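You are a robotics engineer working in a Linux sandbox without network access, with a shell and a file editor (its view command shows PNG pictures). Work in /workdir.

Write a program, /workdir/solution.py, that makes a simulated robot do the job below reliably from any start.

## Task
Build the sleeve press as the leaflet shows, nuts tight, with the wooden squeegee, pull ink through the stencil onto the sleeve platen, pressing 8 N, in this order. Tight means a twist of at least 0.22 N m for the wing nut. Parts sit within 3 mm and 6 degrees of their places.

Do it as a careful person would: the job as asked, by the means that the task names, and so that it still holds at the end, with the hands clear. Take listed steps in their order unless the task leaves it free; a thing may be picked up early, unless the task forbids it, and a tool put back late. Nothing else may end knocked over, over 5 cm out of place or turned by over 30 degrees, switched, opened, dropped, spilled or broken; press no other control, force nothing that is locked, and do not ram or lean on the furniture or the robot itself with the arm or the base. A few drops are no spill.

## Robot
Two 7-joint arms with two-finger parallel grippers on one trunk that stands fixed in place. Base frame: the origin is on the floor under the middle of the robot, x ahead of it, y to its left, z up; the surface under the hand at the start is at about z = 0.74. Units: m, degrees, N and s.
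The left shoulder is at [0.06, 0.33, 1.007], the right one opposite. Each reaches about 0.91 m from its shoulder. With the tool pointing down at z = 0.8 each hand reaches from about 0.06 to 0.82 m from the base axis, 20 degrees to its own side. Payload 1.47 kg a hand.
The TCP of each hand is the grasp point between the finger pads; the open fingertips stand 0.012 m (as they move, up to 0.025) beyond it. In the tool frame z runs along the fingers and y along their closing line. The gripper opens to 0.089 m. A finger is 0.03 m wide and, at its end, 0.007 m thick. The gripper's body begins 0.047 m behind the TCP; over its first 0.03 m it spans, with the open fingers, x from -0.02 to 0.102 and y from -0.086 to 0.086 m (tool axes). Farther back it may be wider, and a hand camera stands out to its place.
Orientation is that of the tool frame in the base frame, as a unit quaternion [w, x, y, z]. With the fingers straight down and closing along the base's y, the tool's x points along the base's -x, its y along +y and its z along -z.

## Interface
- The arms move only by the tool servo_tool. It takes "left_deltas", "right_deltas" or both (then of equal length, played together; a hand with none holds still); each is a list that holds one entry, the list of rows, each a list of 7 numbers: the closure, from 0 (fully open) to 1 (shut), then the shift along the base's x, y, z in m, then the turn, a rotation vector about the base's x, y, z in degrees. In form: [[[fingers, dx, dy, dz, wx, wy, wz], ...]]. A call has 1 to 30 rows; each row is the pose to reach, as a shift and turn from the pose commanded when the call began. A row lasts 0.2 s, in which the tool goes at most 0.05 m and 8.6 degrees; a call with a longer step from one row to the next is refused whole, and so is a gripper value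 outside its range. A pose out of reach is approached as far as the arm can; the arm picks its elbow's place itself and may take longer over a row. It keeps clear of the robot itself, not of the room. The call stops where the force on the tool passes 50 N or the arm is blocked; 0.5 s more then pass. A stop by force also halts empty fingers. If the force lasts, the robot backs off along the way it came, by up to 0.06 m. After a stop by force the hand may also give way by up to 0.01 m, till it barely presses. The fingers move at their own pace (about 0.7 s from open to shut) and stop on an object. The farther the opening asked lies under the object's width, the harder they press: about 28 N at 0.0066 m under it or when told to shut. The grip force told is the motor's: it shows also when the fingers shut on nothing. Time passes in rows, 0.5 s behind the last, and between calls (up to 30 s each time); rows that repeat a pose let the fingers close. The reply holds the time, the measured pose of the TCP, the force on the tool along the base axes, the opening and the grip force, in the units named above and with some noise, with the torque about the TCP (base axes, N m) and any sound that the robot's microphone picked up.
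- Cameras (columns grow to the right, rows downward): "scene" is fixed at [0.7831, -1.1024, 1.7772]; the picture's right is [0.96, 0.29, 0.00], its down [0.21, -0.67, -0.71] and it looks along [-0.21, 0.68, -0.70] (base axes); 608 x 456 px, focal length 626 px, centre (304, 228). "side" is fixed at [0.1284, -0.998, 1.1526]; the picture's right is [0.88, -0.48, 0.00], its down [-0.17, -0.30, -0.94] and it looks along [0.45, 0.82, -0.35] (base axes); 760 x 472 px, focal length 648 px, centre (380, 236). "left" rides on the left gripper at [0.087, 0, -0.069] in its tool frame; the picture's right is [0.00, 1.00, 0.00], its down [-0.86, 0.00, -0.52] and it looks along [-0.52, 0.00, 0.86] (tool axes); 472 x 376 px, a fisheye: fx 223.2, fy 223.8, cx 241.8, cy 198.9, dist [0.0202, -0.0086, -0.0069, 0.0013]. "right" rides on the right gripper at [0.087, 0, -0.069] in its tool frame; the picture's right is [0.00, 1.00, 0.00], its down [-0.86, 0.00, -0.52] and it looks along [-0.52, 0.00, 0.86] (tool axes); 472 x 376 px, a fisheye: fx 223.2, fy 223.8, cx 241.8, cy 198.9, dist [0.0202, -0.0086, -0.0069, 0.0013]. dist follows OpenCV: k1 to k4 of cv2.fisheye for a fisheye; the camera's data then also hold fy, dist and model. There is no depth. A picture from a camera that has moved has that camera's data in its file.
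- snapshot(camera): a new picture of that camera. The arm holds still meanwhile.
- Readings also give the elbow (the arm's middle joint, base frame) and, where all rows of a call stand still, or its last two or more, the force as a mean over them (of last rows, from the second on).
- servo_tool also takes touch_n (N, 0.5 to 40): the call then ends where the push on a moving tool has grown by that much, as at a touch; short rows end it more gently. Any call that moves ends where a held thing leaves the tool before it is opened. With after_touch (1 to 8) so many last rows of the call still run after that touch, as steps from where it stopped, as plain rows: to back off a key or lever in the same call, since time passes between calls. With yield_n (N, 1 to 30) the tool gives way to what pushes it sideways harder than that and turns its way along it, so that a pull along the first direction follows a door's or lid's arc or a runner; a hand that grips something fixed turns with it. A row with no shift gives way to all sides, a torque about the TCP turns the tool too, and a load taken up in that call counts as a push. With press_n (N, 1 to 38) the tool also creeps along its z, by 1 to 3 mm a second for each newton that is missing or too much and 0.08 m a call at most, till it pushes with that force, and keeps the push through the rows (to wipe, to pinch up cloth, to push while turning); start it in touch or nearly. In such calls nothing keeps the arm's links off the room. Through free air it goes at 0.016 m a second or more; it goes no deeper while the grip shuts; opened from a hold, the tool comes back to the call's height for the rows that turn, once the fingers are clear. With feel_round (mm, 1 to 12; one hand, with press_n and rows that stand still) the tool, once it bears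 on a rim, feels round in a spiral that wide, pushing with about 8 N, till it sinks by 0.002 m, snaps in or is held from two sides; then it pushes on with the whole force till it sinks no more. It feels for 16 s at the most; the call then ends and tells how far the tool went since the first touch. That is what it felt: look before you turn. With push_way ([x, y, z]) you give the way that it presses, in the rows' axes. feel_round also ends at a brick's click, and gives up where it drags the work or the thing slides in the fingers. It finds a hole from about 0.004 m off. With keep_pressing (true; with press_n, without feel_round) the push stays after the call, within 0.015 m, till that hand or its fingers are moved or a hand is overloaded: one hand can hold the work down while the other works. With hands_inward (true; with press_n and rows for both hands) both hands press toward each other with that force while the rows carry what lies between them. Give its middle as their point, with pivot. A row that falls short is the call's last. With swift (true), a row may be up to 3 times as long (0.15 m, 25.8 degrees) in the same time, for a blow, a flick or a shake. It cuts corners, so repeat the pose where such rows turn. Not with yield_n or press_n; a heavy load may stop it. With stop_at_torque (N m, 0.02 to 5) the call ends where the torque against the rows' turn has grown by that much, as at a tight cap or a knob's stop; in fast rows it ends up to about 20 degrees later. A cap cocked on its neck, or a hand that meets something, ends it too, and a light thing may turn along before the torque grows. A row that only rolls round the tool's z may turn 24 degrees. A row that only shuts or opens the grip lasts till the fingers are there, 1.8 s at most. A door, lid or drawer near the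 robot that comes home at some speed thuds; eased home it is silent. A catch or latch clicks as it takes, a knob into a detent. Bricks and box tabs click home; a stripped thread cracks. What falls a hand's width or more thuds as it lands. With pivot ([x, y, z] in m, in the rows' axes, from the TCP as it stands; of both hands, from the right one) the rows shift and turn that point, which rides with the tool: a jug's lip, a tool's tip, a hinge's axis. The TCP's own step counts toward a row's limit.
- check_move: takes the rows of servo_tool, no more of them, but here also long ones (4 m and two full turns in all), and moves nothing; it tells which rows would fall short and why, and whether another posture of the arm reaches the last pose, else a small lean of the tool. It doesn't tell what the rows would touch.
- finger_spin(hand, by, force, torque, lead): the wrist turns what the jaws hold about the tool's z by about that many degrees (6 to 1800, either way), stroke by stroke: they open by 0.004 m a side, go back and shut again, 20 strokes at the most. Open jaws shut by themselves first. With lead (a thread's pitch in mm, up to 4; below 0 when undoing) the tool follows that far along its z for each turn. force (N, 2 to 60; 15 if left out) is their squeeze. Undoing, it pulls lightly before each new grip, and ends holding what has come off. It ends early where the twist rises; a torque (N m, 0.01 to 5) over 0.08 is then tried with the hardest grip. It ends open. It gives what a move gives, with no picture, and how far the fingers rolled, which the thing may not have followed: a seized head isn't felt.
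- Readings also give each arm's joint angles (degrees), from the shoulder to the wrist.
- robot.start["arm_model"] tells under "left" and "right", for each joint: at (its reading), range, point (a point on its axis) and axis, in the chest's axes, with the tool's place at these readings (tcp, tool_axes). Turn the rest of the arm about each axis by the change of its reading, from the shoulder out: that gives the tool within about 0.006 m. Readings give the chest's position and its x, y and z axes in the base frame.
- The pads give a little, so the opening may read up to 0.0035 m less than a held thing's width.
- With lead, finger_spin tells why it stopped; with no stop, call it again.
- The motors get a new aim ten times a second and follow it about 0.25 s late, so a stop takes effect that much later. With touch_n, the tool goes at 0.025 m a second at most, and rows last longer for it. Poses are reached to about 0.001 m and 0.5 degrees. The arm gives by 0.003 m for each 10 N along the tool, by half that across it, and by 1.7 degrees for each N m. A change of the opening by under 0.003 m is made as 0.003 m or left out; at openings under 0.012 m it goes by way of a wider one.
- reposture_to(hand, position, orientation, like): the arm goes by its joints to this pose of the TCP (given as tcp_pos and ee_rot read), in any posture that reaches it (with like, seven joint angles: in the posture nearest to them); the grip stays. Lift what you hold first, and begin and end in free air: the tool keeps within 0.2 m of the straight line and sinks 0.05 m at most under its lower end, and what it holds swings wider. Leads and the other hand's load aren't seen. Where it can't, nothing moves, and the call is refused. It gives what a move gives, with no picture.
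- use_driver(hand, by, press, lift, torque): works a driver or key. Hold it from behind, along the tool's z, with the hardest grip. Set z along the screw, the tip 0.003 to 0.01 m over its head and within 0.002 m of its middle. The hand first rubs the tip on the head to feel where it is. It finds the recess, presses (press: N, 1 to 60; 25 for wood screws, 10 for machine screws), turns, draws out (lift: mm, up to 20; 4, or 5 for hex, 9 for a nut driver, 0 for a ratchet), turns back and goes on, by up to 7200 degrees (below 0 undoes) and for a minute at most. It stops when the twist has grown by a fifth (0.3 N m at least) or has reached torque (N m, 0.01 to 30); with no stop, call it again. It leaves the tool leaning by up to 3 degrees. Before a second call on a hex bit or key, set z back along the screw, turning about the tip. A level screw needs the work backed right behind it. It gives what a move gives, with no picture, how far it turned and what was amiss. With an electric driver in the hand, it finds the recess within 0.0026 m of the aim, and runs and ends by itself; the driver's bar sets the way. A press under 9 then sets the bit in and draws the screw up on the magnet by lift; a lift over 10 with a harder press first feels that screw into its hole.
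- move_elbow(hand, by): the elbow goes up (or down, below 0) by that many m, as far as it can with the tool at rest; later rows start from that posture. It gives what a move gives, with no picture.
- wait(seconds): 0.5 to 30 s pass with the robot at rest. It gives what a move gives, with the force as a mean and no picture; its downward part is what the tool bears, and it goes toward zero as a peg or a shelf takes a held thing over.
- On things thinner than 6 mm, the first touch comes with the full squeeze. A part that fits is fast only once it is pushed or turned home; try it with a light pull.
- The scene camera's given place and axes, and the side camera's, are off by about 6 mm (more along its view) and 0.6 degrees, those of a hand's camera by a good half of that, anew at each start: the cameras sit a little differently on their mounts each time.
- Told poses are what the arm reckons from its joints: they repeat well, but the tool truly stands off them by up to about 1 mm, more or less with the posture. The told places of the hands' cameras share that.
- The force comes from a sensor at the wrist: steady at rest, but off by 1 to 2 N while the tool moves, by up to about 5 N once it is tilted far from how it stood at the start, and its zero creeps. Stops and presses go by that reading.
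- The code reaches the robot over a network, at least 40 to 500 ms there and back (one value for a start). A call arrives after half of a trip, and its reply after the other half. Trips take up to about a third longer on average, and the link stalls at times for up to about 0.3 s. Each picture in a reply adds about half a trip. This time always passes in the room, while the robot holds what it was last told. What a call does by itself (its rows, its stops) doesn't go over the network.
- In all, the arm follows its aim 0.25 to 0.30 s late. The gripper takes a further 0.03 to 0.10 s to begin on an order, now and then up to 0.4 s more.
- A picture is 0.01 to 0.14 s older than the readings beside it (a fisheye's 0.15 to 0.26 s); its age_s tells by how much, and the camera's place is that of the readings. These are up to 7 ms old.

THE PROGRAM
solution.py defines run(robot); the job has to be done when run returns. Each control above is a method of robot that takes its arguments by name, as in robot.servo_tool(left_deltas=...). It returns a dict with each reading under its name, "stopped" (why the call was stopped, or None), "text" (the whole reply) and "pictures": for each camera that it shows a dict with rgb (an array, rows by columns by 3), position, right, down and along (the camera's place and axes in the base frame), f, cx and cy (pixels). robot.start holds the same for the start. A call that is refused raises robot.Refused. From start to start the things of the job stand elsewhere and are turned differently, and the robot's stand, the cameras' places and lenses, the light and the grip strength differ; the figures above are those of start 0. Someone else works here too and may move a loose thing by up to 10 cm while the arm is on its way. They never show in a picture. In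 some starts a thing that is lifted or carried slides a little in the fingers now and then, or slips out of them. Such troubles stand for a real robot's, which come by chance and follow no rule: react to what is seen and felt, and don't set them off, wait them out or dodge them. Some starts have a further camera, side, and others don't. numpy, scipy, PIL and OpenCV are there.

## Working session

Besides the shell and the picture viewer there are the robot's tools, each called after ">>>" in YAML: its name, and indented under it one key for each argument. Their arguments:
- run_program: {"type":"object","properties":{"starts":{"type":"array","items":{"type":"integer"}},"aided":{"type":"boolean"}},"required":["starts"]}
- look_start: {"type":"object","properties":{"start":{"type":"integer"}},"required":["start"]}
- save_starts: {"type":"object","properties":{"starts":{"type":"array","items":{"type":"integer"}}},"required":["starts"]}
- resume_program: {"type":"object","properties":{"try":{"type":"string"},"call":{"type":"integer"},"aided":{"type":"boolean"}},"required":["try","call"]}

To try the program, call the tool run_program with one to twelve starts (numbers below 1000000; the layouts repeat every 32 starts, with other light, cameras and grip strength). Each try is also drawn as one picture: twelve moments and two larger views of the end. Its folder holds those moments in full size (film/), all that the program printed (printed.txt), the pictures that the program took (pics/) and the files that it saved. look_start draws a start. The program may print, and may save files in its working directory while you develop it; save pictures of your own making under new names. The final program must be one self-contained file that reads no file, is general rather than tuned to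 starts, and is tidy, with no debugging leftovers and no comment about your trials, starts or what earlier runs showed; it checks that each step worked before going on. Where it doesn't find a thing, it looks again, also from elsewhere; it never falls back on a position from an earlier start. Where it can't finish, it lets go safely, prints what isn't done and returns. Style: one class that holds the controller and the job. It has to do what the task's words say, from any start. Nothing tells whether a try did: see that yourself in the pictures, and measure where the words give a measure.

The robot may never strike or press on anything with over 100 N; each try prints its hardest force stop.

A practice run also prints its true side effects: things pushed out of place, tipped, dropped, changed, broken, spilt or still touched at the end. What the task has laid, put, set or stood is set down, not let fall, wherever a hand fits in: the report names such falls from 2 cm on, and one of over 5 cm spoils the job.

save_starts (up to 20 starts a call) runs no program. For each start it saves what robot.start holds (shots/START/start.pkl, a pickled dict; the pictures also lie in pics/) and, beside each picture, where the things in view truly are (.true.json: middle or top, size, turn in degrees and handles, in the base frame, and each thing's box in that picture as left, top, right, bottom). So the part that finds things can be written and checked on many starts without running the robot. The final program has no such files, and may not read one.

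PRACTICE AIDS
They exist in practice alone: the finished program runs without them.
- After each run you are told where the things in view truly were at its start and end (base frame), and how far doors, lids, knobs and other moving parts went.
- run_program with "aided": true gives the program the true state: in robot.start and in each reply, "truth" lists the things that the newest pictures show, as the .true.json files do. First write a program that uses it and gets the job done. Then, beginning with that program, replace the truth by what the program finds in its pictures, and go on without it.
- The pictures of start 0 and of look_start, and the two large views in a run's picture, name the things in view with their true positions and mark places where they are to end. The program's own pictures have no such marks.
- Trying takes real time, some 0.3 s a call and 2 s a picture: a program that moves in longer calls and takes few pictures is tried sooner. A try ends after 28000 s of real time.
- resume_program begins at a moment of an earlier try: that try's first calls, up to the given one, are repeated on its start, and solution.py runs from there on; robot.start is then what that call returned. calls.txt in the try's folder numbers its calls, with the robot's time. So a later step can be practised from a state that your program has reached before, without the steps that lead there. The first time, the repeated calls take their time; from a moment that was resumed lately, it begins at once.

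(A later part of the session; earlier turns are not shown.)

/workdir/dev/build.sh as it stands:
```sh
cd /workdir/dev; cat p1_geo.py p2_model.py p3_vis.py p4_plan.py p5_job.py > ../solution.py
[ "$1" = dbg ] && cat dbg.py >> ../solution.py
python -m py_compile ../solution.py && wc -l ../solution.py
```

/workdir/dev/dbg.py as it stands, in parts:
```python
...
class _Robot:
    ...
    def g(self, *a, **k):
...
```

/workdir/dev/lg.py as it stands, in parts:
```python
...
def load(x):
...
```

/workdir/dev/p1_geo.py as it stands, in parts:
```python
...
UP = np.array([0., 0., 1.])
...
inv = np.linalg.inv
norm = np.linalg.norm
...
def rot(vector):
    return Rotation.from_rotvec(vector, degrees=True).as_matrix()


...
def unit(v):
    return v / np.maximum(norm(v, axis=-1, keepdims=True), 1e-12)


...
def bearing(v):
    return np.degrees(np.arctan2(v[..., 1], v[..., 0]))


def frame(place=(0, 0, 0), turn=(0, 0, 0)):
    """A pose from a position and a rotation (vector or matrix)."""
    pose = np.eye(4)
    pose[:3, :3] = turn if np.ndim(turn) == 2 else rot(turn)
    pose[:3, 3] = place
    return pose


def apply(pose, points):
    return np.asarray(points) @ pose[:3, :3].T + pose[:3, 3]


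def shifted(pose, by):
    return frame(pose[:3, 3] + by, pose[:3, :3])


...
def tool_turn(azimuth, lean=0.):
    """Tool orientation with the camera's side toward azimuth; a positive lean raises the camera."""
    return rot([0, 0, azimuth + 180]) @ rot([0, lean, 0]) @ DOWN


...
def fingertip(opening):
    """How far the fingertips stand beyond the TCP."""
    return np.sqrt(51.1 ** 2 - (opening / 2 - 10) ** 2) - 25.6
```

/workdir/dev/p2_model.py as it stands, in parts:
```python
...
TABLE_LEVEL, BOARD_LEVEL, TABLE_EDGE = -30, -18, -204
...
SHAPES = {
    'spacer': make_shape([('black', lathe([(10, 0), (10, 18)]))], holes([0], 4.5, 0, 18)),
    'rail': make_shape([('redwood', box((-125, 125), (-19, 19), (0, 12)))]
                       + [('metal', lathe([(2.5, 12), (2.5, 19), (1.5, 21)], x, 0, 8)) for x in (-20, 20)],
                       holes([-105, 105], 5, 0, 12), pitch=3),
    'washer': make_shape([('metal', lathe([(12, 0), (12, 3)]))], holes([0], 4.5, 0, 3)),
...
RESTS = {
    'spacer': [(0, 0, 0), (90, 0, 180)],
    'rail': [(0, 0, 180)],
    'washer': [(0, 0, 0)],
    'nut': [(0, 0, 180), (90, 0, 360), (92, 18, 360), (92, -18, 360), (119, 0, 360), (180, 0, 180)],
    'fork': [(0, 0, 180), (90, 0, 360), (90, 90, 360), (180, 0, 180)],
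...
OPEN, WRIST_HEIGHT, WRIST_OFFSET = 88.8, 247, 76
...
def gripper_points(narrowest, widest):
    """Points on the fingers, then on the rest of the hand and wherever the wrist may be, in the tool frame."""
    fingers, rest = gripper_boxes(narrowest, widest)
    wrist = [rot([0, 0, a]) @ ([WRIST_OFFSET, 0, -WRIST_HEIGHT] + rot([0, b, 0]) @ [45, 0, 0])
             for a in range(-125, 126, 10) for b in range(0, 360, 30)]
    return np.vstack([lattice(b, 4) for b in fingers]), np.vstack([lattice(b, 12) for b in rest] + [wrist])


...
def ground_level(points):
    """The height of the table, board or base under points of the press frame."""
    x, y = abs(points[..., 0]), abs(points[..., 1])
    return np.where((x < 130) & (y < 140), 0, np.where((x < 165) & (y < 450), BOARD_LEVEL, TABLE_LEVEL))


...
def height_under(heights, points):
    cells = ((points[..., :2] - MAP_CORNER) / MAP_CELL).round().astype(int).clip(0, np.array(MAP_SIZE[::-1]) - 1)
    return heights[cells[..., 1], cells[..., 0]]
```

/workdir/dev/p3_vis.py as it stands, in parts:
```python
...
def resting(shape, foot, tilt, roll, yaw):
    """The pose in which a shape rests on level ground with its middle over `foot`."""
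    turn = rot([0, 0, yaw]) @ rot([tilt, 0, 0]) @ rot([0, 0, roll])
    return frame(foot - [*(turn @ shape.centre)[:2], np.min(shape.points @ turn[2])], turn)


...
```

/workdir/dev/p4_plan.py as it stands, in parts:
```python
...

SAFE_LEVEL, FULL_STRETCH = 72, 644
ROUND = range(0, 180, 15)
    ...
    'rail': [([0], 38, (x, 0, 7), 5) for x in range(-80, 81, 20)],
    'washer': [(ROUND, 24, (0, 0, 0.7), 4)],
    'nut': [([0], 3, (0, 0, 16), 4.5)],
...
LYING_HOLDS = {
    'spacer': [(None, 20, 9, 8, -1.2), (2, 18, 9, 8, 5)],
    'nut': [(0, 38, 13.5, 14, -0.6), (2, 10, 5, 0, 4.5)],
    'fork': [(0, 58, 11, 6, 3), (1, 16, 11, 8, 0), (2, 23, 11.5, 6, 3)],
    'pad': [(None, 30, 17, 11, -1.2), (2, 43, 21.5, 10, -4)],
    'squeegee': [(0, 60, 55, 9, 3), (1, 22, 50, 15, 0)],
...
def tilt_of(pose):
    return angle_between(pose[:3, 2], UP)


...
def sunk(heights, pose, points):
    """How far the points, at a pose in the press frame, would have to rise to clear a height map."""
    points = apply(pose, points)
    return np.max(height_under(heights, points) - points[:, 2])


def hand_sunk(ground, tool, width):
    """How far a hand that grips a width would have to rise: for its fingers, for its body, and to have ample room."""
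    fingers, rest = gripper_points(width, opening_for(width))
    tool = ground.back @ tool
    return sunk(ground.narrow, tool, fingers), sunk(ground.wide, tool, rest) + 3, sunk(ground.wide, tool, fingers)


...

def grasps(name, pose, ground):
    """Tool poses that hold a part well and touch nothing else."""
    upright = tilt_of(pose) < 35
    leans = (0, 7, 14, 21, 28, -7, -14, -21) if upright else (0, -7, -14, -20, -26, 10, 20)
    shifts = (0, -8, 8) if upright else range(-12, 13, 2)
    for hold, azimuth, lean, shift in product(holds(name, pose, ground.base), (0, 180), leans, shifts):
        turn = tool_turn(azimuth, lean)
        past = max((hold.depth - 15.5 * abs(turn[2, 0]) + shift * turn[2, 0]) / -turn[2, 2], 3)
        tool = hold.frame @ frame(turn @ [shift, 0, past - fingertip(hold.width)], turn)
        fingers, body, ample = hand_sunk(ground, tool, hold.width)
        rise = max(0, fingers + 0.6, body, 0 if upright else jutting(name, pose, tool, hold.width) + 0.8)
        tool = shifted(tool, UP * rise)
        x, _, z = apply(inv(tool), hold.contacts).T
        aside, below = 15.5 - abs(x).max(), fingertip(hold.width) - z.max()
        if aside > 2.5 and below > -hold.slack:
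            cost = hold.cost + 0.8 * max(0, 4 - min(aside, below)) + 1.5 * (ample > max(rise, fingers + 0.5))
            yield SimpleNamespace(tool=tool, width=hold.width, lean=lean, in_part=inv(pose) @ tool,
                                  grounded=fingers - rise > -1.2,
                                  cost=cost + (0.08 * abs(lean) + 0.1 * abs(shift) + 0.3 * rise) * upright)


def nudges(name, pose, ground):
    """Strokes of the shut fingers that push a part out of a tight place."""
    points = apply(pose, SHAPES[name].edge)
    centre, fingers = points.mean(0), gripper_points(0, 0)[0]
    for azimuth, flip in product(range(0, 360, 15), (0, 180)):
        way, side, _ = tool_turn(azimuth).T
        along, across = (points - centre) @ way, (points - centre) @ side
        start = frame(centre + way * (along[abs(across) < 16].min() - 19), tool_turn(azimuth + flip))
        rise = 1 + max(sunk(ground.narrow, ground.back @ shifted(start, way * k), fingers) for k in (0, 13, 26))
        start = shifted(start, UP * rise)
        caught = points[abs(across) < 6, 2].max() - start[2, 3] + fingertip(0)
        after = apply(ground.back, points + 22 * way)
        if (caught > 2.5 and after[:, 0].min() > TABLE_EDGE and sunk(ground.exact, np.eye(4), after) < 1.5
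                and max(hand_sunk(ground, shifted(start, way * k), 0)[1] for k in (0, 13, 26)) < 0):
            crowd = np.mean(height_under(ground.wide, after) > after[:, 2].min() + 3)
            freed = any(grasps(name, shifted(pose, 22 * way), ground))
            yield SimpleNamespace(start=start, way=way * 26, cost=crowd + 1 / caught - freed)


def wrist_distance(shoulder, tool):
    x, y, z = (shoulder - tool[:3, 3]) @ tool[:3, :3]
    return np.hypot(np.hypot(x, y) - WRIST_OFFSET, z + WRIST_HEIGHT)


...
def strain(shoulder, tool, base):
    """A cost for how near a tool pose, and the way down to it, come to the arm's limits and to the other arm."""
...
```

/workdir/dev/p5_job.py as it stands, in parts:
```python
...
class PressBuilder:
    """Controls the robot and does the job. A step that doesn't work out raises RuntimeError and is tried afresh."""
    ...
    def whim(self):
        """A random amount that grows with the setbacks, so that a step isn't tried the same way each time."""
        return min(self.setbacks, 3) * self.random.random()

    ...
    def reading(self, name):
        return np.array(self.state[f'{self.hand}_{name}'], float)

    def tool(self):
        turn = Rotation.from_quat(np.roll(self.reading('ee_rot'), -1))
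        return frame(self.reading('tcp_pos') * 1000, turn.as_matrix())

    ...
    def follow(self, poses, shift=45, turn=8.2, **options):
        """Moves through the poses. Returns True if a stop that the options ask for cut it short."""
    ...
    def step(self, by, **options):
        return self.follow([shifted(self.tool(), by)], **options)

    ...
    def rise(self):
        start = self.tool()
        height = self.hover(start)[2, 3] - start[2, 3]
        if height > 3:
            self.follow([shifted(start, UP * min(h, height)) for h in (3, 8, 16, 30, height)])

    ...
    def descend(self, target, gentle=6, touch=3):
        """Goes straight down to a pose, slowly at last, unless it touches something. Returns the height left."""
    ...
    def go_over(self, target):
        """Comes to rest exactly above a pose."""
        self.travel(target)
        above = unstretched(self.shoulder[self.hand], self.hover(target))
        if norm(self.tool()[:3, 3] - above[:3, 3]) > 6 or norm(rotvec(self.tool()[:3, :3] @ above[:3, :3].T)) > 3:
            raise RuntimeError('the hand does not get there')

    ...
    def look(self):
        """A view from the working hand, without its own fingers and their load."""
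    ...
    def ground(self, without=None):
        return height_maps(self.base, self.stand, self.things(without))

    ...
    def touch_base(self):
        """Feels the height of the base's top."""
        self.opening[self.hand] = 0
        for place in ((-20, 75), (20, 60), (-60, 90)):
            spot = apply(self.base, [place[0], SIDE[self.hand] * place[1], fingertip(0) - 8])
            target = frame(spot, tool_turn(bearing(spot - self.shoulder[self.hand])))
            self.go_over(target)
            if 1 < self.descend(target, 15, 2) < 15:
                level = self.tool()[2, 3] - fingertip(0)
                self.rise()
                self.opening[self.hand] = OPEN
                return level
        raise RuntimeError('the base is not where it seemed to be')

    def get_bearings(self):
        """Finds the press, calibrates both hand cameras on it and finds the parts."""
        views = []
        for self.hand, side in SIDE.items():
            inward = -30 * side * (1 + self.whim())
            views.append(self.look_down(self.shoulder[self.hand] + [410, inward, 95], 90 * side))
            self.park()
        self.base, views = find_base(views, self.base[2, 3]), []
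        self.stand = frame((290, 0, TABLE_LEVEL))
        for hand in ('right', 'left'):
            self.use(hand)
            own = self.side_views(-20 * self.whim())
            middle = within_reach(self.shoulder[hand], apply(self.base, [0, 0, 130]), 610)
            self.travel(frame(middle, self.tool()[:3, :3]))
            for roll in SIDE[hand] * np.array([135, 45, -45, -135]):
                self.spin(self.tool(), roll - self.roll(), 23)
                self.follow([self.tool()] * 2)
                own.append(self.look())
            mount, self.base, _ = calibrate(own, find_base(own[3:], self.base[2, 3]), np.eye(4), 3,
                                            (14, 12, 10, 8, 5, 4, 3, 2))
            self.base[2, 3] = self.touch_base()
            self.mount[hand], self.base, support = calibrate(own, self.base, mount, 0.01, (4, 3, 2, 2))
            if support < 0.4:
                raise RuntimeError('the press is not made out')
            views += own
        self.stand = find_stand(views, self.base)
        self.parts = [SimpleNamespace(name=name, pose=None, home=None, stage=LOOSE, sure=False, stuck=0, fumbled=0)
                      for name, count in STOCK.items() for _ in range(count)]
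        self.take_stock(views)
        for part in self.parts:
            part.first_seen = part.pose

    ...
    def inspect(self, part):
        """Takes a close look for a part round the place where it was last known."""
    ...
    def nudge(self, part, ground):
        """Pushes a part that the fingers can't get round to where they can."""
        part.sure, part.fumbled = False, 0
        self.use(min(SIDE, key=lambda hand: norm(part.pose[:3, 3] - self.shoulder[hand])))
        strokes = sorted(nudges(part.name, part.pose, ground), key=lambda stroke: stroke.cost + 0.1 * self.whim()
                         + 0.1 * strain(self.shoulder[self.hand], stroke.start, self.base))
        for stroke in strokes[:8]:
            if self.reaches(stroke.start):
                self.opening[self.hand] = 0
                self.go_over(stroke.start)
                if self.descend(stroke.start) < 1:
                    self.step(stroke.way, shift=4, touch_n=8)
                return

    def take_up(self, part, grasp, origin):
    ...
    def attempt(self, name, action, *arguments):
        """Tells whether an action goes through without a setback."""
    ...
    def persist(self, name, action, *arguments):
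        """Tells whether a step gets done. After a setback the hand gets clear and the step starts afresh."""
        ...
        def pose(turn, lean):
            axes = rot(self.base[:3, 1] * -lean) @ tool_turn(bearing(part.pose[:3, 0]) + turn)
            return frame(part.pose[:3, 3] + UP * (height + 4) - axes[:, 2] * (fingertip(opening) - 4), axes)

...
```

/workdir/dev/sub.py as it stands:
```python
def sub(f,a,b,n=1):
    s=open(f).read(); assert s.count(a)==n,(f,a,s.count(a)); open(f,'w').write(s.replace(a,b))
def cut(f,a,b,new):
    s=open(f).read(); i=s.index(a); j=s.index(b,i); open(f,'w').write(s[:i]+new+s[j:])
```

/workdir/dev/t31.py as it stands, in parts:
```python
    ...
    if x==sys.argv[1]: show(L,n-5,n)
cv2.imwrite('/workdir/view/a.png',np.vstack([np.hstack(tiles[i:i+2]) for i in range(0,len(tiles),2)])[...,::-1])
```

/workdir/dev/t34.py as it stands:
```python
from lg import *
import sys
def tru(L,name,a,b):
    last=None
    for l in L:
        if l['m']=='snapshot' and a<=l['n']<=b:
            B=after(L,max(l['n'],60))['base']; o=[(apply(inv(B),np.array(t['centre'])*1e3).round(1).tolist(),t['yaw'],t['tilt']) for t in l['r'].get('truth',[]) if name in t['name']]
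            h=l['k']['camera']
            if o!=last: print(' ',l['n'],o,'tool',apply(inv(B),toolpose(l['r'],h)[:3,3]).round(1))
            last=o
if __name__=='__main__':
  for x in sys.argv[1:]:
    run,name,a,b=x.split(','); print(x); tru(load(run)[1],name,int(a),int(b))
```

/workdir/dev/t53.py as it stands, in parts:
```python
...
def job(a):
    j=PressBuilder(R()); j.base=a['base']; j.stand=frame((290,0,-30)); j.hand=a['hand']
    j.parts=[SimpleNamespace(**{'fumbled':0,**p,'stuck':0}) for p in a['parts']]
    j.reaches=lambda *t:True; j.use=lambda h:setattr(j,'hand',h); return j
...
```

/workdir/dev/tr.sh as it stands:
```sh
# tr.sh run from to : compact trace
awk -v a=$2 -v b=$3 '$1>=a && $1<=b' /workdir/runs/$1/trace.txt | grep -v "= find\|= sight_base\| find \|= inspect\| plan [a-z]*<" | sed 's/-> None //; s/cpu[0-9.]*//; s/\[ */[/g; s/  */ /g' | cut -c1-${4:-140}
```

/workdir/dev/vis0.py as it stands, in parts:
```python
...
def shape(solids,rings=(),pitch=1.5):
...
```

```bash
cd /workdir/dev; grep "SETBACK" ../runs/031_start433/trace.txt | cut -c1-80 | sed -n 1,40p; python3 t34.py 031_start433,nut,0,2000 | cut -c1-200| tail -1
```

```text
 283.2 #139  SETBACK rail DROP
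 431.7 #221  SETBACK washer DROP
 439.9 #228  SETBACK washer it is not where it was
 506.9 #252  SETBACK washer it is not where it was
 756.2 #375  SETBACK washer it is not to be seen
 897.5 #438  SETBACK washer it does not go down
1002.4 #492  SETBACK washer it does not go down
1031.5 #509  SETBACK washer it is not where it was
1064.6 #528  SETBACK nut DROP
1202.9 #605  SETBACK nut DROP
1222.7 #618  SETBACK nut there is no room for the fingers
1222.7 #618  SETBACK nut there is no room for the fingers
1295.6 #642  SETBACK nut there is no room for the fingers
1304.6 #648  SETBACK nut there is no room for the fingers
1313.5 #654  SETBACK nut there is no room for the fingers
1322.3 #660  SETBACK nut there is no room for the fingers
1363.1 #679  SETBACK fork DROP
1564.4 #791  SETBACK riser DROP
1859.7 #964  SETBACK pad DROP
2027.4 #1059  SETBACK pull DROP
2035.2 #1066  SETBACK pull it is not where it was
2170.3 #1132  SETBACK pull it is not where it was
  1243 [([104.7, -104.2, 50.5], 120.0, 0), ([-24.1, -153.6, -9.5], 49.0, 90)] tool [ 19.4 204.4  97.7]
```

```bash
cd /workdir/dev; bash tr.sh 031_start433 1200 1325 170 | grep -v "refine fitted\|genexpr\|untangle\|!!\|locate [^n]" | head -24; bash tr.sh 031_start433 431 900 190 | grep -v "refine fitted\|genexpr\|untangle\|!!\|locate [^w]\|locate washer \[\]" | head -40
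```

```text
1200.5 #604 DROP nut <-40.4 -159.5 110.5|10>
1202.9 #605 SETBACK nut DROP
1204.3 #606 = grip 19 F [-0.6 -0.7 0. ] M0.01 w18.2 <-34.5 -147.3 109.0|10>
1204.3 #606 inspect nut<-31.5 -140.2 79.5|81> t81
1213.8 #612 locate nut ['<-32.5 -148.8 -8.5|80> 0.77+0.50', '<-28.3 -177.2 -10.1|86> 0.57+0.28']
1213.8 #612 inspect nut<-32.5 -148.8 -8.5|80> t100
1222.7 #618 locate nut ['<-32.7 -149.2 -9.0|84> 0.79+0.53', '<-28.4 -177.0 -10.0|89> 0.57+0.30']
1222.7 #618 SETBACK nut there is no room for the fingers
1222.7 #618 nudge nut<-32.7 -149.2 -9.0|84> t96 ns
1222.7 #618 SETBACK nut there is no room for the fingers
1222.7 #618 survey
1257.2 #635 take_stock [8]
1257.2 #635 locate nut ['<-32.9 -149.1 -9.1|84> 0.69+0.67', '<-27.7 -175.8 -10.0|89> 0.61+0.43', '<67.6 -429.3 2.4|5> 0.30+0.39']
1257.2 #635 inspect nut<-32.9 -149.1 -9.1|84> t96
1295.6 #642 locate nut ['<-32.6 -149.2 -9.1|85> 0.79+0.54', '<-28.7 -176.7 -10.1|87> 0.56+0.30']
1295.6 #642 nudge nut<-32.6 -149.2 -9.1|85> t95 ns
1295.6 #642 SETBACK nut there is no room for the fingers
1295.6 #642 inspect nut<-32.6 -149.2 -9.1|85> t95
1304.6 #648 locate nut ['<-33.1 -149.4 -8.9|83> 0.78+0.53', '<-29.2 -177.2 -10.0|87> 0.56+0.29']
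1304.6 #648 nudge nut<-33.1 -149.4 -8.9|83> t97 ns
1304.6 #648 SETBACK nut there is no room for the fingers
1304.6 #648 inspect nut<-33.1 -149.4 -8.9|83> t97
1313.5 #654 locate nut ['<-33.0 -149.4 -9.0|83> 0.77+0.54', '<-27.7 -177.0 -10.0|89> 0.58+0.30']
1313.5 #654 nudge nut<-33.0 -149.4 -9.0|83> t97 ns
 431.7 #221 SETBACK washer DROP
 432.9 #222 = grip 33 F [0. -0.5 -0.4] M0.01 w33.1 <60.8 -415.6 100.1|12>
 432.9 #222 inspect washer<64.8 -413.7 76.0|3> t3
 439.9 #228 locate washer ['<67.3 -426.3 -9.0|0> 0.53+0.31', '<-64.5 -418.4 -8.3|0> 0.00+0.26']
 439.9 #228 SETBACK washer it is not where it was
 439.9 #228 survey
 473.2 #245 take_stock [8]
 473.2 #245 locate washer ['<-166.0 -428.3 -10.9|37> 0.60+0.50', '<-64.5 -416.8 -18.0|0> 0.39+0.36', '<264.0 496.0 -30.0|0> 0.50+0.09']
 473.2 #245 inspect washer<-166.0 -428.3 -10.9|37> t37
 506.9 #252 locate washer ['<-168.8 -428.7 -18.0|0> 0.42+0.29', '<-169.2 -429.5 -30.0|0> 0.36+0.34']
 506.9 #252 SETBACK washer it is not where it was
 506.9 #252 survey
 539.5 #269 take_stock [8]
 539.5 #269 locate washer ['<61.6 -424.7 -9.0|0> 0.39+0.46', '<-73.7 -414.8 -18.0|0> 0.52+0.30', '<301.2 496.4 -30.0|0> 0.44+0.06']
 539.5 #269 survey
 594.0 #286 take_stock [8]
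 594.0 #286 locate washer ['<-168.0 -429.3 -18.0|0> 0.49+0.40', '<-64.1 -412.4 -18.0|0> 0.32+0.44', '<264.3 482.6 -30.0|0> 0.65+0.07']
 626.0 #292 locate washer ['<-178.1 97.7 -30.0|0> 0.01+0.18', '<-157.3 -163.5 -30.0|0> 0.01+0.16', '<-153.8 -91.9 -18.0|0> 0.00+0.16']
 634.6 #298 locate washer ['<-153.2 -154.4 -18.0|0> 0.00+0.18', '<-178.0 -269.3 -30.0|0> 0.01+0.16', '<-157.4 -313.6 -30.0|0> 0.00+0.15']
 648.1 #305 locate washer ['<-94.4 240.7 -14.4|18> 0.01+0.77', '<-42.0 232.4 -18.0|0> 0.01+0.55', '<-102.9 263.0 -18.0|0> 0.05+0.45']
 678.0 #324 locate washer ['<-163.5 -412.1 -18.0|0> 0.00+0.32', '<-153.2 -300.5 -18.0|0> 0.00+0.17', '<-157.9 -408.7 -30.0|0> 0.00+0.17']
 688.1 #330 locate washer ['<-51.7 236.0 -18.0|0> 0.04+0.66', '<-33.8 235.3 5.3|6> 0.06+0.66', '<1.8 168.8 0.8|0> 0.00+0.45']
 697.0 #336 locate washer ['<69.1 -427.7 -9.0|0> 0.28+0.35']
 709.1 #343 locate washer ['<-93.3 238.2 -18.0|0> 0.11+0.30', '<-103.8 253.2 -18.0|0> 0.11+0.30', '<-45.9 224.6 -18.0|0> 0.13+0.22']
 717.4 #349 locate washer ['<-32.9 234.1 -16.6|7> 0.05+0.62', '<-38.2 229.1 12.0|0> 0.18+0.26', '<144.3 346.6 -30.0|0> 0.00+0.29']
 728.7 #356 locate washer ['<-172.3 -426.6 -30.0|0> 0.00+0.27', '<-169.0 -575.8 -30.0|0> 0.10+0.09', '<-157.5 -353.9 -30.0|0> 0.01+0.15']
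 737.4 #362 locate washer ['<66.5 -425.4 -9.0|0> 0.61+0.35']
 748.5 #369 locate washer ['<-101.4 525.8 -30.0|0> 0.03+0.25', '<-121.5 402.0 -18.0|0> 0.02+0.12']
 756.2 #375 locate washer ['<156.5 388.7 -30.0|0> 0.01+0.29', '<-5.9 506.0 -30.0|0> 0.03+0.16', '<185.7 423.5 -18.0|0> 0.04+0.15']
 756.2 #375 SETBACK washer it is not to be seen
 756.2 #375 survey
 789.0 #392 take_stock [8]
 789.0 #392 locate washer ['<65.5 -423.8 -8.2|55> 0.61+0.76', '<-57.5 -418.2 -18.0|0> 0.44+0.52', '<-168.1 -429.2 -18.0|0> 0.49+0.46']
 789.0 #392 inspect washer<65.5 -423.8 -8.2|55> t55
 819.7 #398 locate washer ['<65.6 -424.3 -9.0|0> 0.61+0.42']
 819.7 #399 = plan -> plan(grasp(right w24 l21 g0) fit><104.4 105.0 56.0|21> c4.8) F [0.2 -0.1 0.4] M-0.01 w88.9 
 819.7 #399 pick washer<65.6 -424.3 -9.0|0> t0 grasp(right w24 l21 g0)
 825.5 #403 refine pick moved [-1.4 1. -1.4] turn [0. -0. -0.] sup 0.63 vs rail washer [-1.5 1.8 -1.4] t54
 833.6 #406 = descend <63.7 -423.0 17.1|21> -> 0.2 F [-1. -0.6 0. ] M0.05 w32.7 <64.0 -423.1 17.2|21>
 835.7 #407 = grip 14 F [-1. -0.5 -0.1] M0.06 w22.4 <64.4 -422.7 17.0|21>
```

```bash
cd /workdir/dev; cp p4_plan.py bak_p4_031.txt; cp p5_job.py bak_p5_031.txt; python3 - <<'E'
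from sub import *
s=open('p4_plan.py').read()
a=s.index("def nudges("); b=s.index("def wrist_distance")
new='''def drags(name, pose, ground):
    """Strokes of the shut fingers, bearing on a part's top, that draw it out of a tight place or tip it over."""
    points = apply(pose, SHAPES[name].edge)
    top = points[points[:, 2] > points[:, 2].max() - 1.5].mean(0)
    to_tip = tilt_of(pose) > 35 and name not in LYING_HOLDS
    for azimuth in range(0, 360, 15):
        way = rot(UP * azimuth) @ ground.base[:3, 0]
        after = apply(ground.back, points + DRAG * way)
        if after[:, 0].min() < TABLE_EDGE + 5 or sunk(ground.exact, np.eye(4), after) > 1.5:
            continue
        crowd = np.mean(height_under(ground.wide, after) > after[:, 2].min() + 3)
        cost = crowd + (abs(way @ pose[:3, 0]) if to_tip else -any(grasps(name, shifted(pose, DRAG * way), ground)))
        for turn, ahead in product(range(0, 360, 90), (0, 4, 10)):
            start = frame(top + way * ahead + UP * fingertip(0), tool_turn(bearing(way) + turn))
            if (ahead < 7 or turn % 180 == 0) and max(max(hand_sunk(ground, shifted(start, way * DRAG * k), 0)[:2])
                                                      for k in (0, 0.5, 1)) < -1:
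                yield SimpleNamespace(start=start, way=way * DRAG, cost=cost + ahead / 40)


'''
open('p4_plan.py','w').write(s[:b]+new+s[b:])
sub('p4_plan.py',"SAFE_LEVEL, FULL_STRETCH = 72, 644","SAFE_LEVEL, FULL_STRETCH, DRAG = 72, 644, 28")
E
cat > variant.py <<'E'
_CAP = 900
def _work(self):
    self.persist('b', self.get_bearings); out = []
    def truth(c):
        self.rise(); self.opening[self.hand] = OPEN; self.follow([self.tool()] * 3); self.look()
        t = min(_S.truth, key=lambda t: norm(np.array(t['centre']) * 1e3 - c)); return np.array(t['centre']) * 1e3, t['yaw'], t['tilt']
    def drag(part, force):
        self.inspect(part); ground = self.ground(part); c = apply(part.pose, SHAPES[part.name].centre)
        S = sorted(drags(part.name, part.pose, ground), key=lambda s: s.cost + .3 * self.random.random() + 0.1 * strain(self.shoulder[self.hand], s.start, self.base))
        if not S: out.append(part.name + ' none'); return
        s = S[0]; t0 = truth(c); self.opening[self.hand] = 0; self.go_over(s.start)
        left = self.descend(shifted(s.start, -3 * UP), 8)
        self.step(s.way, shift=4, press_n=force, push_way=[0, 0, -1]); F = self.reading('contact_force')
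        t1 = truth(c + s.way); d = t1[0] - t0[0]
        out.append('%s t%d>%d %dN left%.1f along%.0f all%.0f F%s' % (part.name, t0[2], t1[2], force, left, d @ unit(s.way), norm(d), F.round()))
    k = 0
    for name in ('nut', 'spacer', 'pad', 'fork', 'riser'):
        for part in [p for p in self.parts if p.name == name and p.pose is not None]:
            k += 1; self.attempt(name, drag, part, (2, 4)[(k + _START) % 2])
    print('\n'.join(out))
PressBuilder.work = _work
E
cd ..; bash dev/build.sh dbg
```

```text
1854 ../solution.py
```

>>> run_program:
  starts: [449,450]
  aided: true

```text
start 449: the program ran to its end; ended at 330 s after 180 calls; force stops 0; side effects: none; picture: runs/032_start449/film.png
truly, at the start (base frame, m): rail spacer middle [0.478, -0.277, 0.761], turned -113.0 degrees; rail washer middle [0.631, -0.355, 0.762], turned -90.0 degrees; rail spacer middle [0.377, -0.357, 0.749], turned 99.0 degrees; rail washer middle [0.631, -0.411, 0.762], turned -90.0 degrees; register rail middle [0.696, -0.295, 0.762], turned -90.0 degrees; platen riser middle [0.571, -0.287, 0.761], turned -90.0 degrees; sleeve platen middle [0.571, -0.198, 0.758], turned -90.0 degrees; sleeve screen middle [0.615, 0.365, 0.769], turned -90.0 degrees; wing nut middle [0.401, -0.156, 0.75], turned 68.0 degrees; screen pad middle [0.412, -0.088, 0.767], turned -41.0 degrees; wing nut middle [0.454, -0.425, 0.76], turned 32.0 degrees; screen pad middle [0.525, 0.198, 0.767], turned -39.0 degrees; register fork middle [0.417, 0.394, 0.76], turned 101.0 degrees; wooden squeegee middle [0.407, 0.305, 0.789], turned 85.0 degrees; press base middle [0.571, 0.01, 0.783], turned -90.0 degrees; press board middle [0.571, 0.01, 0.755], turned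 -90.0 degrees
truly, at the end (base frame, m): rail spacer middle [0.426, -0.271, 0.761], turned -112.0 degrees; rail washer middle [0.631, -0.355, 0.762], turned -90.0 degrees; rail spacer middle [0.377, -0.357, 0.749], turned 99.0 degrees; rail washer middle [0.631, -0.411, 0.762], turned -90.0 degrees; register rail middle [0.696, -0.295, 0.762], turned -90.0 degrees; platen riser middle [0.594, -0.3, 0.761], turned -90.0 degrees; sleeve platen middle [0.571, -0.198, 0.758], turned -90.0 degrees; sleeve screen middle [0.615, 0.365, 0.769], turned -90.0 degrees; wing nut middle [0.393, -0.167, 0.748], turned 64.0 degrees; screen pad middle [0.382, -0.106, 0.761], turned 154.0 degrees; wing nut middle [0.452, -0.427, 0.76], turned 32.0 degrees; screen pad middle [0.524, 0.201, 0.767], turned 135.0 degrees; register fork middle [0.475, 0.353, 0.76], turned 97.0 degrees; wooden squeegee middle [0.407, 0.305, 0.789], turned 85.0 degrees; press base middle [0.571, 0.01, 0.783], turned -90.0 degrees; press board middle [0.571, 0.01, 0.755], turned -90.0 degrees
nut t90>90 2N left3.1 along5 all5 F[-0.  0. -0.]
nut t74>84 4N left1.3 along14 all14 F[1. 2. 4.]
spacer t0>0 2N left3.6 along26 all26 F[-1. -0.  1.]
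spacer t0>0 4N left3.6 along27 all27 F[1. 0. 4.]
pad t90>90 2N left3.1 along2 all4 F[-0.  0.  0.]
pad t90>0 4N left2.7 along-7 all36 F[-2. -2.  6.]
fork t90>0 2N left0.4 along53 all94 F[ 0.  0. -0.]
riser t0>0 4N left3.7 along26 all26 F[-2.  1.  4.]
t=330 calls=180 pics=56 cpu=48 mem=274

start 450: the program ran to its end; ended at 298 s after 169 calls; force stops 0; side effects: none; picture: runs/032_start450/film.png
truly, at the start (base frame, m): rail spacer middle [0.412, -0.309, 0.761], turned 129.0 degrees; rail washer middle [0.481, -0.305, 0.762], turned -90.0 degrees; rail spacer middle [0.348, -0.376, 0.761], turned -163.0 degrees; rail washer middle [0.481, -0.361, 0.762], turned -90.0 degrees; register rail middle [0.546, -0.245, 0.762], turned -90.0 degrees; platen riser middle [0.421, -0.237, 0.761], turned -90.0 degrees; sleeve platen middle [0.429, -0.162, 0.758], turned 82.0 degrees; sleeve screen middle [0.465, 0.415, 0.769], turned -90.0 degrees; wing nut middle [0.407, -0.366, 0.76], turned -42.0 degrees; screen pad middle [0.232, 0.448, 0.755], turned 174.0 degrees; wing nut middle [0.26, -0.159, 0.76], turned -127.0 degrees; screen pad middle [0.3, 0.576, 0.755], turned -99.0 degrees; register fork middle [0.297, 0.372, 0.76], turned -170.0 degrees; wooden squeegee middle [0.331, 0.253, 0.789], turned 46.0 degrees; press base middle [0.421, 0.06, 0.783], turned -90.0 degrees; press board middle [0.421, 0.06, 0.755], turned -90.0 degrees
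truly, at the end (base frame, m): rail spacer middle [0.344, -0.298, 0.761], turned 128.0 degrees; rail washer middle [0.481, -0.305, 0.762], turned -90.0 degrees; rail spacer middle [0.322, -0.383, 0.761], turned -163.0 degrees; rail washer middle [0.481, -0.361, 0.762], turned -90.0 degrees; register rail middle [0.546, -0.245, 0.762], turned -90.0 degrees; platen riser middle [0.417, -0.254, 0.761], turned -93.0 degrees; sleeve platen middle [0.429, -0.162, 0.758], turned 82.0 degrees; sleeve screen middle [0.465, 0.415, 0.769], turned -90.0 degrees; wing nut middle [0.423, -0.356, 0.762], turned -79.0 degrees; screen pad middle [0.232, 0.448, 0.755], turned 174.0 degrees; wing nut middle [0.273, -0.173, 0.762], turned -146.0 degrees; screen pad middle [0.302, 0.589, 0.755], turned -99.0 degrees; register fork middle [0.301, 0.353, 0.763], turned -170.0 degrees; wooden squeegee middle [0.331, 0.253, 0.789], turned 46.0 degrees; press base middle [0.421, 0.06, 0.783], turned -90.0 degrees; press board middle [0.421, 0.06, 0.755], turned -90.0 degrees
nut t90>0 4N left1.5 along18 all19 F[ 1. -0.  2.]
nut t90>0 2N left2.5 along18 all19 F[ 0.  0. -0.]
spacer t0>0 4N left3.0 along27 all27 F[1. 0. 4.]
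spacer t0>0 2N left-0.2 along62 all69 F[ 0. -0.  0.]
pad t90>90 4N left3.1 along10 all13 F[-0. -1.  3.]
pad none
fork t90>0 4N left3.0 along19 all20 F[-0. -1.  1.]
riser t0>0 2N left3.2 along17 all17 F[-0. -0.  1.]
t=298 calls=169 pics=54 cpu=42 mem=273
```

```bash
cd /workdir/dev; python3 - <<'E'
from sub import *
s=open('p4_plan.py').read()
a=s.index("def nudges("); b=s.index("def wrist_distance")
new='''def pushes(points, way, ground):
    """Tool poses from which the shut fingers push a part along a way, each with a cost."""
    centre, fingers = points.mean(0), gripper_points(0, 0)[0]
    along, across = (points - centre) @ way, (points - centre) @ np.cross(UP, way)
    for turn in (0, 180):
        start = frame(centre + way * (along[abs(across) < 16].min() - 19), tool_turn(bearing(way) + turn))
        rise = max(sunk(ground.narrow, ground.back @ shifted(start, way * k), fingers) for k in (0, NUDGE / 2, NUDGE))
        caught = points[abs(across) < 6, 2].max() - start[2, 3] - rise + fingertip(0)
        if caught > 3.5:
            yield shifted(start, UP * (rise + 1)), 1 / caught


def drags(points, way):
    """Tool poses from which the shut fingers drag a part along a way by its top, each with a cost."""
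    top = points[points[:, 2] > points[:, 2].max() - 1.5].mean(0) + UP * fingertip(0)
    for (turn, ahead), flip in product(((0, 0), (0, 10), (90, 0), (90, 4)), (0, 180)):
        yield frame(top + way * ahead, tool_turn(bearing(way) + turn + flip)), 0.3 + ahead / 40


def nudges(name, pose, ground):
    """Strokes of the shut fingers that get a part out of a tight place, or tip it over if it can't be held."""
    points, to_tip = apply(pose, SHAPES[name].edge), tilt_of(pose) > 35 and name not in LYING_HOLDS
    for azimuth in range(0, 360, 15):
        way = rot(UP * azimuth) @ ground.base[:3, 0]
        after = apply(ground.back, points + (NUDGE - 4) * way)
        if after[:, 0].min() < TABLE_EDGE or sunk(ground.exact, np.eye(4), after) > 1.5:
            continue
        freed = -abs(way @ pose[:3, 0]) if to_tip else any(grasps(name, shifted(pose, (NUDGE - 4) * way), ground))
        crowd = np.mean(height_under(ground.wide, after) > after[:, 2].min() + 3)
        for on_top, starts in ((True, drags(points, way)), (False, [] if to_tip else pushes(points, way, ground))):
            for start, cost in starts:
                if max(max(hand_sunk(ground, shifted(start, way * k), 0)[:2]) for k in (0, NUDGE / 2, NUDGE)) < -0.9:
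                    yield SimpleNamespace(start=start, way=way * NUDGE, on_top=on_top, cost=cost + crowd - freed)


'''
open('p4_plan.py','w').write(s[:a]+new+s[b:])
sub('p4_plan.py',"SAFE_LEVEL, FULL_STRETCH, DRAG = 72, 644, 28","SAFE_LEVEL, FULL_STRETCH, NUDGE = 72, 644, 26")
sub('p5_job.py',"""                if self.descend(stroke.start) < 1:
                    self.step(stroke.way, shift=4, touch_n=8)
                return
""","""                touched = self.descend(shifted(stroke.start, UP * -3 * stroke.on_top), 8) > 1
                if touched and stroke.on_top:
                    self.step(stroke.way, shift=4, press_n=5, push_way=[0, 0, -1])
                elif not touched and not stroke.on_top:
                    self.step(stroke.way, shift=4, touch_n=8)
                return
""")
sub('p5_job.py','"""Pushes a part that','"""Moves a part that')
sub('p5_job.py',"""stroke.cost + 0.1 * self.whim()
""","""stroke.cost + 0.15 * self.whim()
""")
# slanted approach
sub('p5_job.py',"""        self.go_over(target)
        part.fumbled += 1
""","""        self.go_over(lead_in(shape, part.pose, target))
        part.fumbled += 1
        if abs(target[2, 1]) > 0.05:
            self.descend(lead_in(shape, part.pose, target), 0)
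""")
sub('p4_plan.py',"def grasps(name, pose, ground):",'''def lead_in(shape, pose, tool):
    """The tool pose just over a part from which the fingers slide down its sides, which may lean."""
    height = apply(pose, shape.points)[:, 2].max() - tool[2, 3] + fingertip(20) + 3
    return shifted(tool, (UP - tool[:3, 1] * tool[2, 1]) * height)


def grasps(name, pose, ground):''')
sub('p5_job.py',"""        self.stand = frame((290, 0, TABLE_LEVEL))
        for hand in ('right', 'left'):""","""        self.stand, levels = frame((290, 0, TABLE_LEVEL)), []
        for hand in ('right', 'left'):""")
sub('p5_job.py',"""            self.base[2, 3] = self.touch_base()
""","""            levels.append(self.touch_base())
            self.base[2, 3] = levels[-1]
""")
sub('p5_job.py',"""            views += own
        self.stand = find_stand""","""            views += own
        self.base[2, 3] = np.mean(levels)
        self.stand = find_stand""")
sub('t53.py',"{'fumbled':0,**p,'stuck':0}","{'fumbled':0,'first_seen':None,**p,'stuck':0}")
E
cd ..; bash dev/build.sh; cd dev; cat > t58.py <<'E'
# random rest poses near walls: is there a grasp, or a nudge that frees?
from t53 import *
r,L=load('031_start433'); a=[l for l in L if l['m']=='after' and l['k']=='get_bearings'][0]; j=job(a); rng=np.random.default_rng(int(sys.argv[2])); name=sys.argv[1]
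p=[p for p in j.parts if p.name==name][0]; g=j.ground(p); sh=SHAPES[name]; res={}; t0=time.time()
while sum(len(v) for v in res.values())<int(sys.argv[3]):
    xy=rng.uniform([-200,-460],[175,460]); tilt,roll,_=RESTS[name][rng.integers(len(RESTS[name]))]
    lev=float(ground_level(np.array([*xy,0])))
    P=resting(sh,np.array([*xy,lev]),tilt,roll,rng.uniform(0,360))
    if sunk(g.exact,P,sh.edge)>.5 or sunk(g.wide,P,sh.edge)<2: continue
    W=j.base@P
    if any(grasps(name,W,g)): k='grasp'
    else:
        S=list(nudges(name,W,g)); b=min(S,key=lambda s:s.cost) if S else None
        k='none' if b is None else ('drag' if b.on_top else 'push')+(' frees' if b.cost<0 else ' only')
    res.setdefault(k,[]).append((*xy.round().astype(int).tolist(),tilt))
print(name,{k:len(v) for k,v in res.items()},'none:',res.get('none',[])[:8],'%.0fs'%(time.time()-t0))
E
nproc; for n in nut washer spacer fork pad riser; do python3 t58.py $n 1 50 & done; wait
```

```text
1792 ../solution.py
2
pad {'grasp': 48, 'push frees': 1, 'none': 1} none: [(-6, 253, 90)] 2s
fork {'grasp': 49, 'drag frees': 1} none: [] 3s
riser {'grasp': 25, 'drag only': 20, 'none': 5} none: [(-188, 283, 90), (-187, -293, 90), (120, 99, 90), (-88, 299, 90), (-190, 50, 90)] 4s
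spacer {'grasp': 44, 'none': 2, 'drag frees': 3, 'push frees': 1} none: [(-10, 262, 0), (9, 247, 0)] 12s
nut {'drag frees': 6, 'none': 6, 'grasp': 36, 'drag only': 1, 'push frees': 1} none: [(-57, 207, 92), (-51, -266, 90), (56, -265, 92), (-78, 264, 180), (-6, 253, 92), (8, 217, 180)] 12s
washer {'drag only': 25, 'none': 15, 'drag frees': 10} none: [(-76, 265, 0), (62, -342, 0), (-17, -264, 0), (-10, 262, 0), (148, 113, 0), (83, -400, 0), (-179, -105, 0), (-75, -167, 0)] 77s
```

```bash
cd /workdir/dev; python3 - <<'E'
from sub import *
sub('p4_plan.py',"'washer': [(ROUND, 24, (0, 0, 0.7), 4)],","'washer': [(ROUND, 24, (0, 0, 2.2), 5.7)],")
sub('p4_plan.py',"/ -turn[2, 2], 3)","/ -turn[2, 2], 4.5 if name == 'washer' else 3)")
E
cd ..; bash dev/build.sh; cd dev; python3 t58.py washer 1 50 & python3 t58.py nut 2 80; wait; cat > t59.py <<'E'
from t53 import *
r,L=load('031_start433'); a=[l for l in L if l['m']=='after' and l['k']=='get_bearings'][0]; j=job(a)
for q in j.parts: print(q.name, apply(inv(j.base),q.pose[:3,3]).round()[:2], end=' ')
g=j.ground(); h=g.exact.clip(-30,60); cv2.imwrite('/workdir/view/a.png',np.uint8((h+30)*2.8).T[::-1,::-1].repeat(2,0).repeat(2,1)[180:-40])
E
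python3 t59.py
```

```text
1792 ../solution.py
nut {'drag frees': 10, 'grasp': 66, 'drag only': 1, 'none': 2, 'push only': 1} none: [(148, 19, 92), (7, 252, 92)] 6s
washer {'grasp': 39, 'none': 8, 'drag only': 1, 'drag frees': 2} none: [(-10, 262, 0), (83, -400, 0), (-27, 173, 0), (100, -154, 0), (27, -262, 0), (148, 331, 0), (93, -351, 0), (95, -410, 0)] 10s
screen [ 35. 356.] rail [ 126. -304.] platen [   0. -208.] squeegee [ 18. 169.] riser [   0. -297.] pad [-96. 229.] pad [-26. 243.] fork [-140.  332.] spacer [-145. -361.] spacer [ -93. -341.] washer [  60. -365.] washer [  61. -421.] nut [ -70. -427.] nut [-178. -428.] 
```

```bash
cd /workdir/dev; sed -e 's/^ATTEMPTS = 7; _CAP = 3000/ATTEMPTS = 9; _CAP = 3200/' -e '/^PressBuilder.screw_down/d' -e 's/^_P = dict.*/_P = dict(spacer=.05, rail=.1, washer=.15, nut=.3, fork=.2, riser=.2, platen=.1, pad=.05, screen=.1, squeegee=.2)/' variant_drop.txt > variant_light.txt; cp variant_light.txt variant.py; head -3 variant.py; cd ..; bash dev/build.sh dbg
```

```text
ATTEMPTS = 9; _CAP = 3200
_rng = np.random.default_rng(_START); _dropped = set()
_P = dict(spacer=.05, rail=.1, washer=.15, nut=.3, fork=.2, riser=.2, platen=.1, pad=.05, screen=.1, squeegee=.2)
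1864 ../solution.py
```

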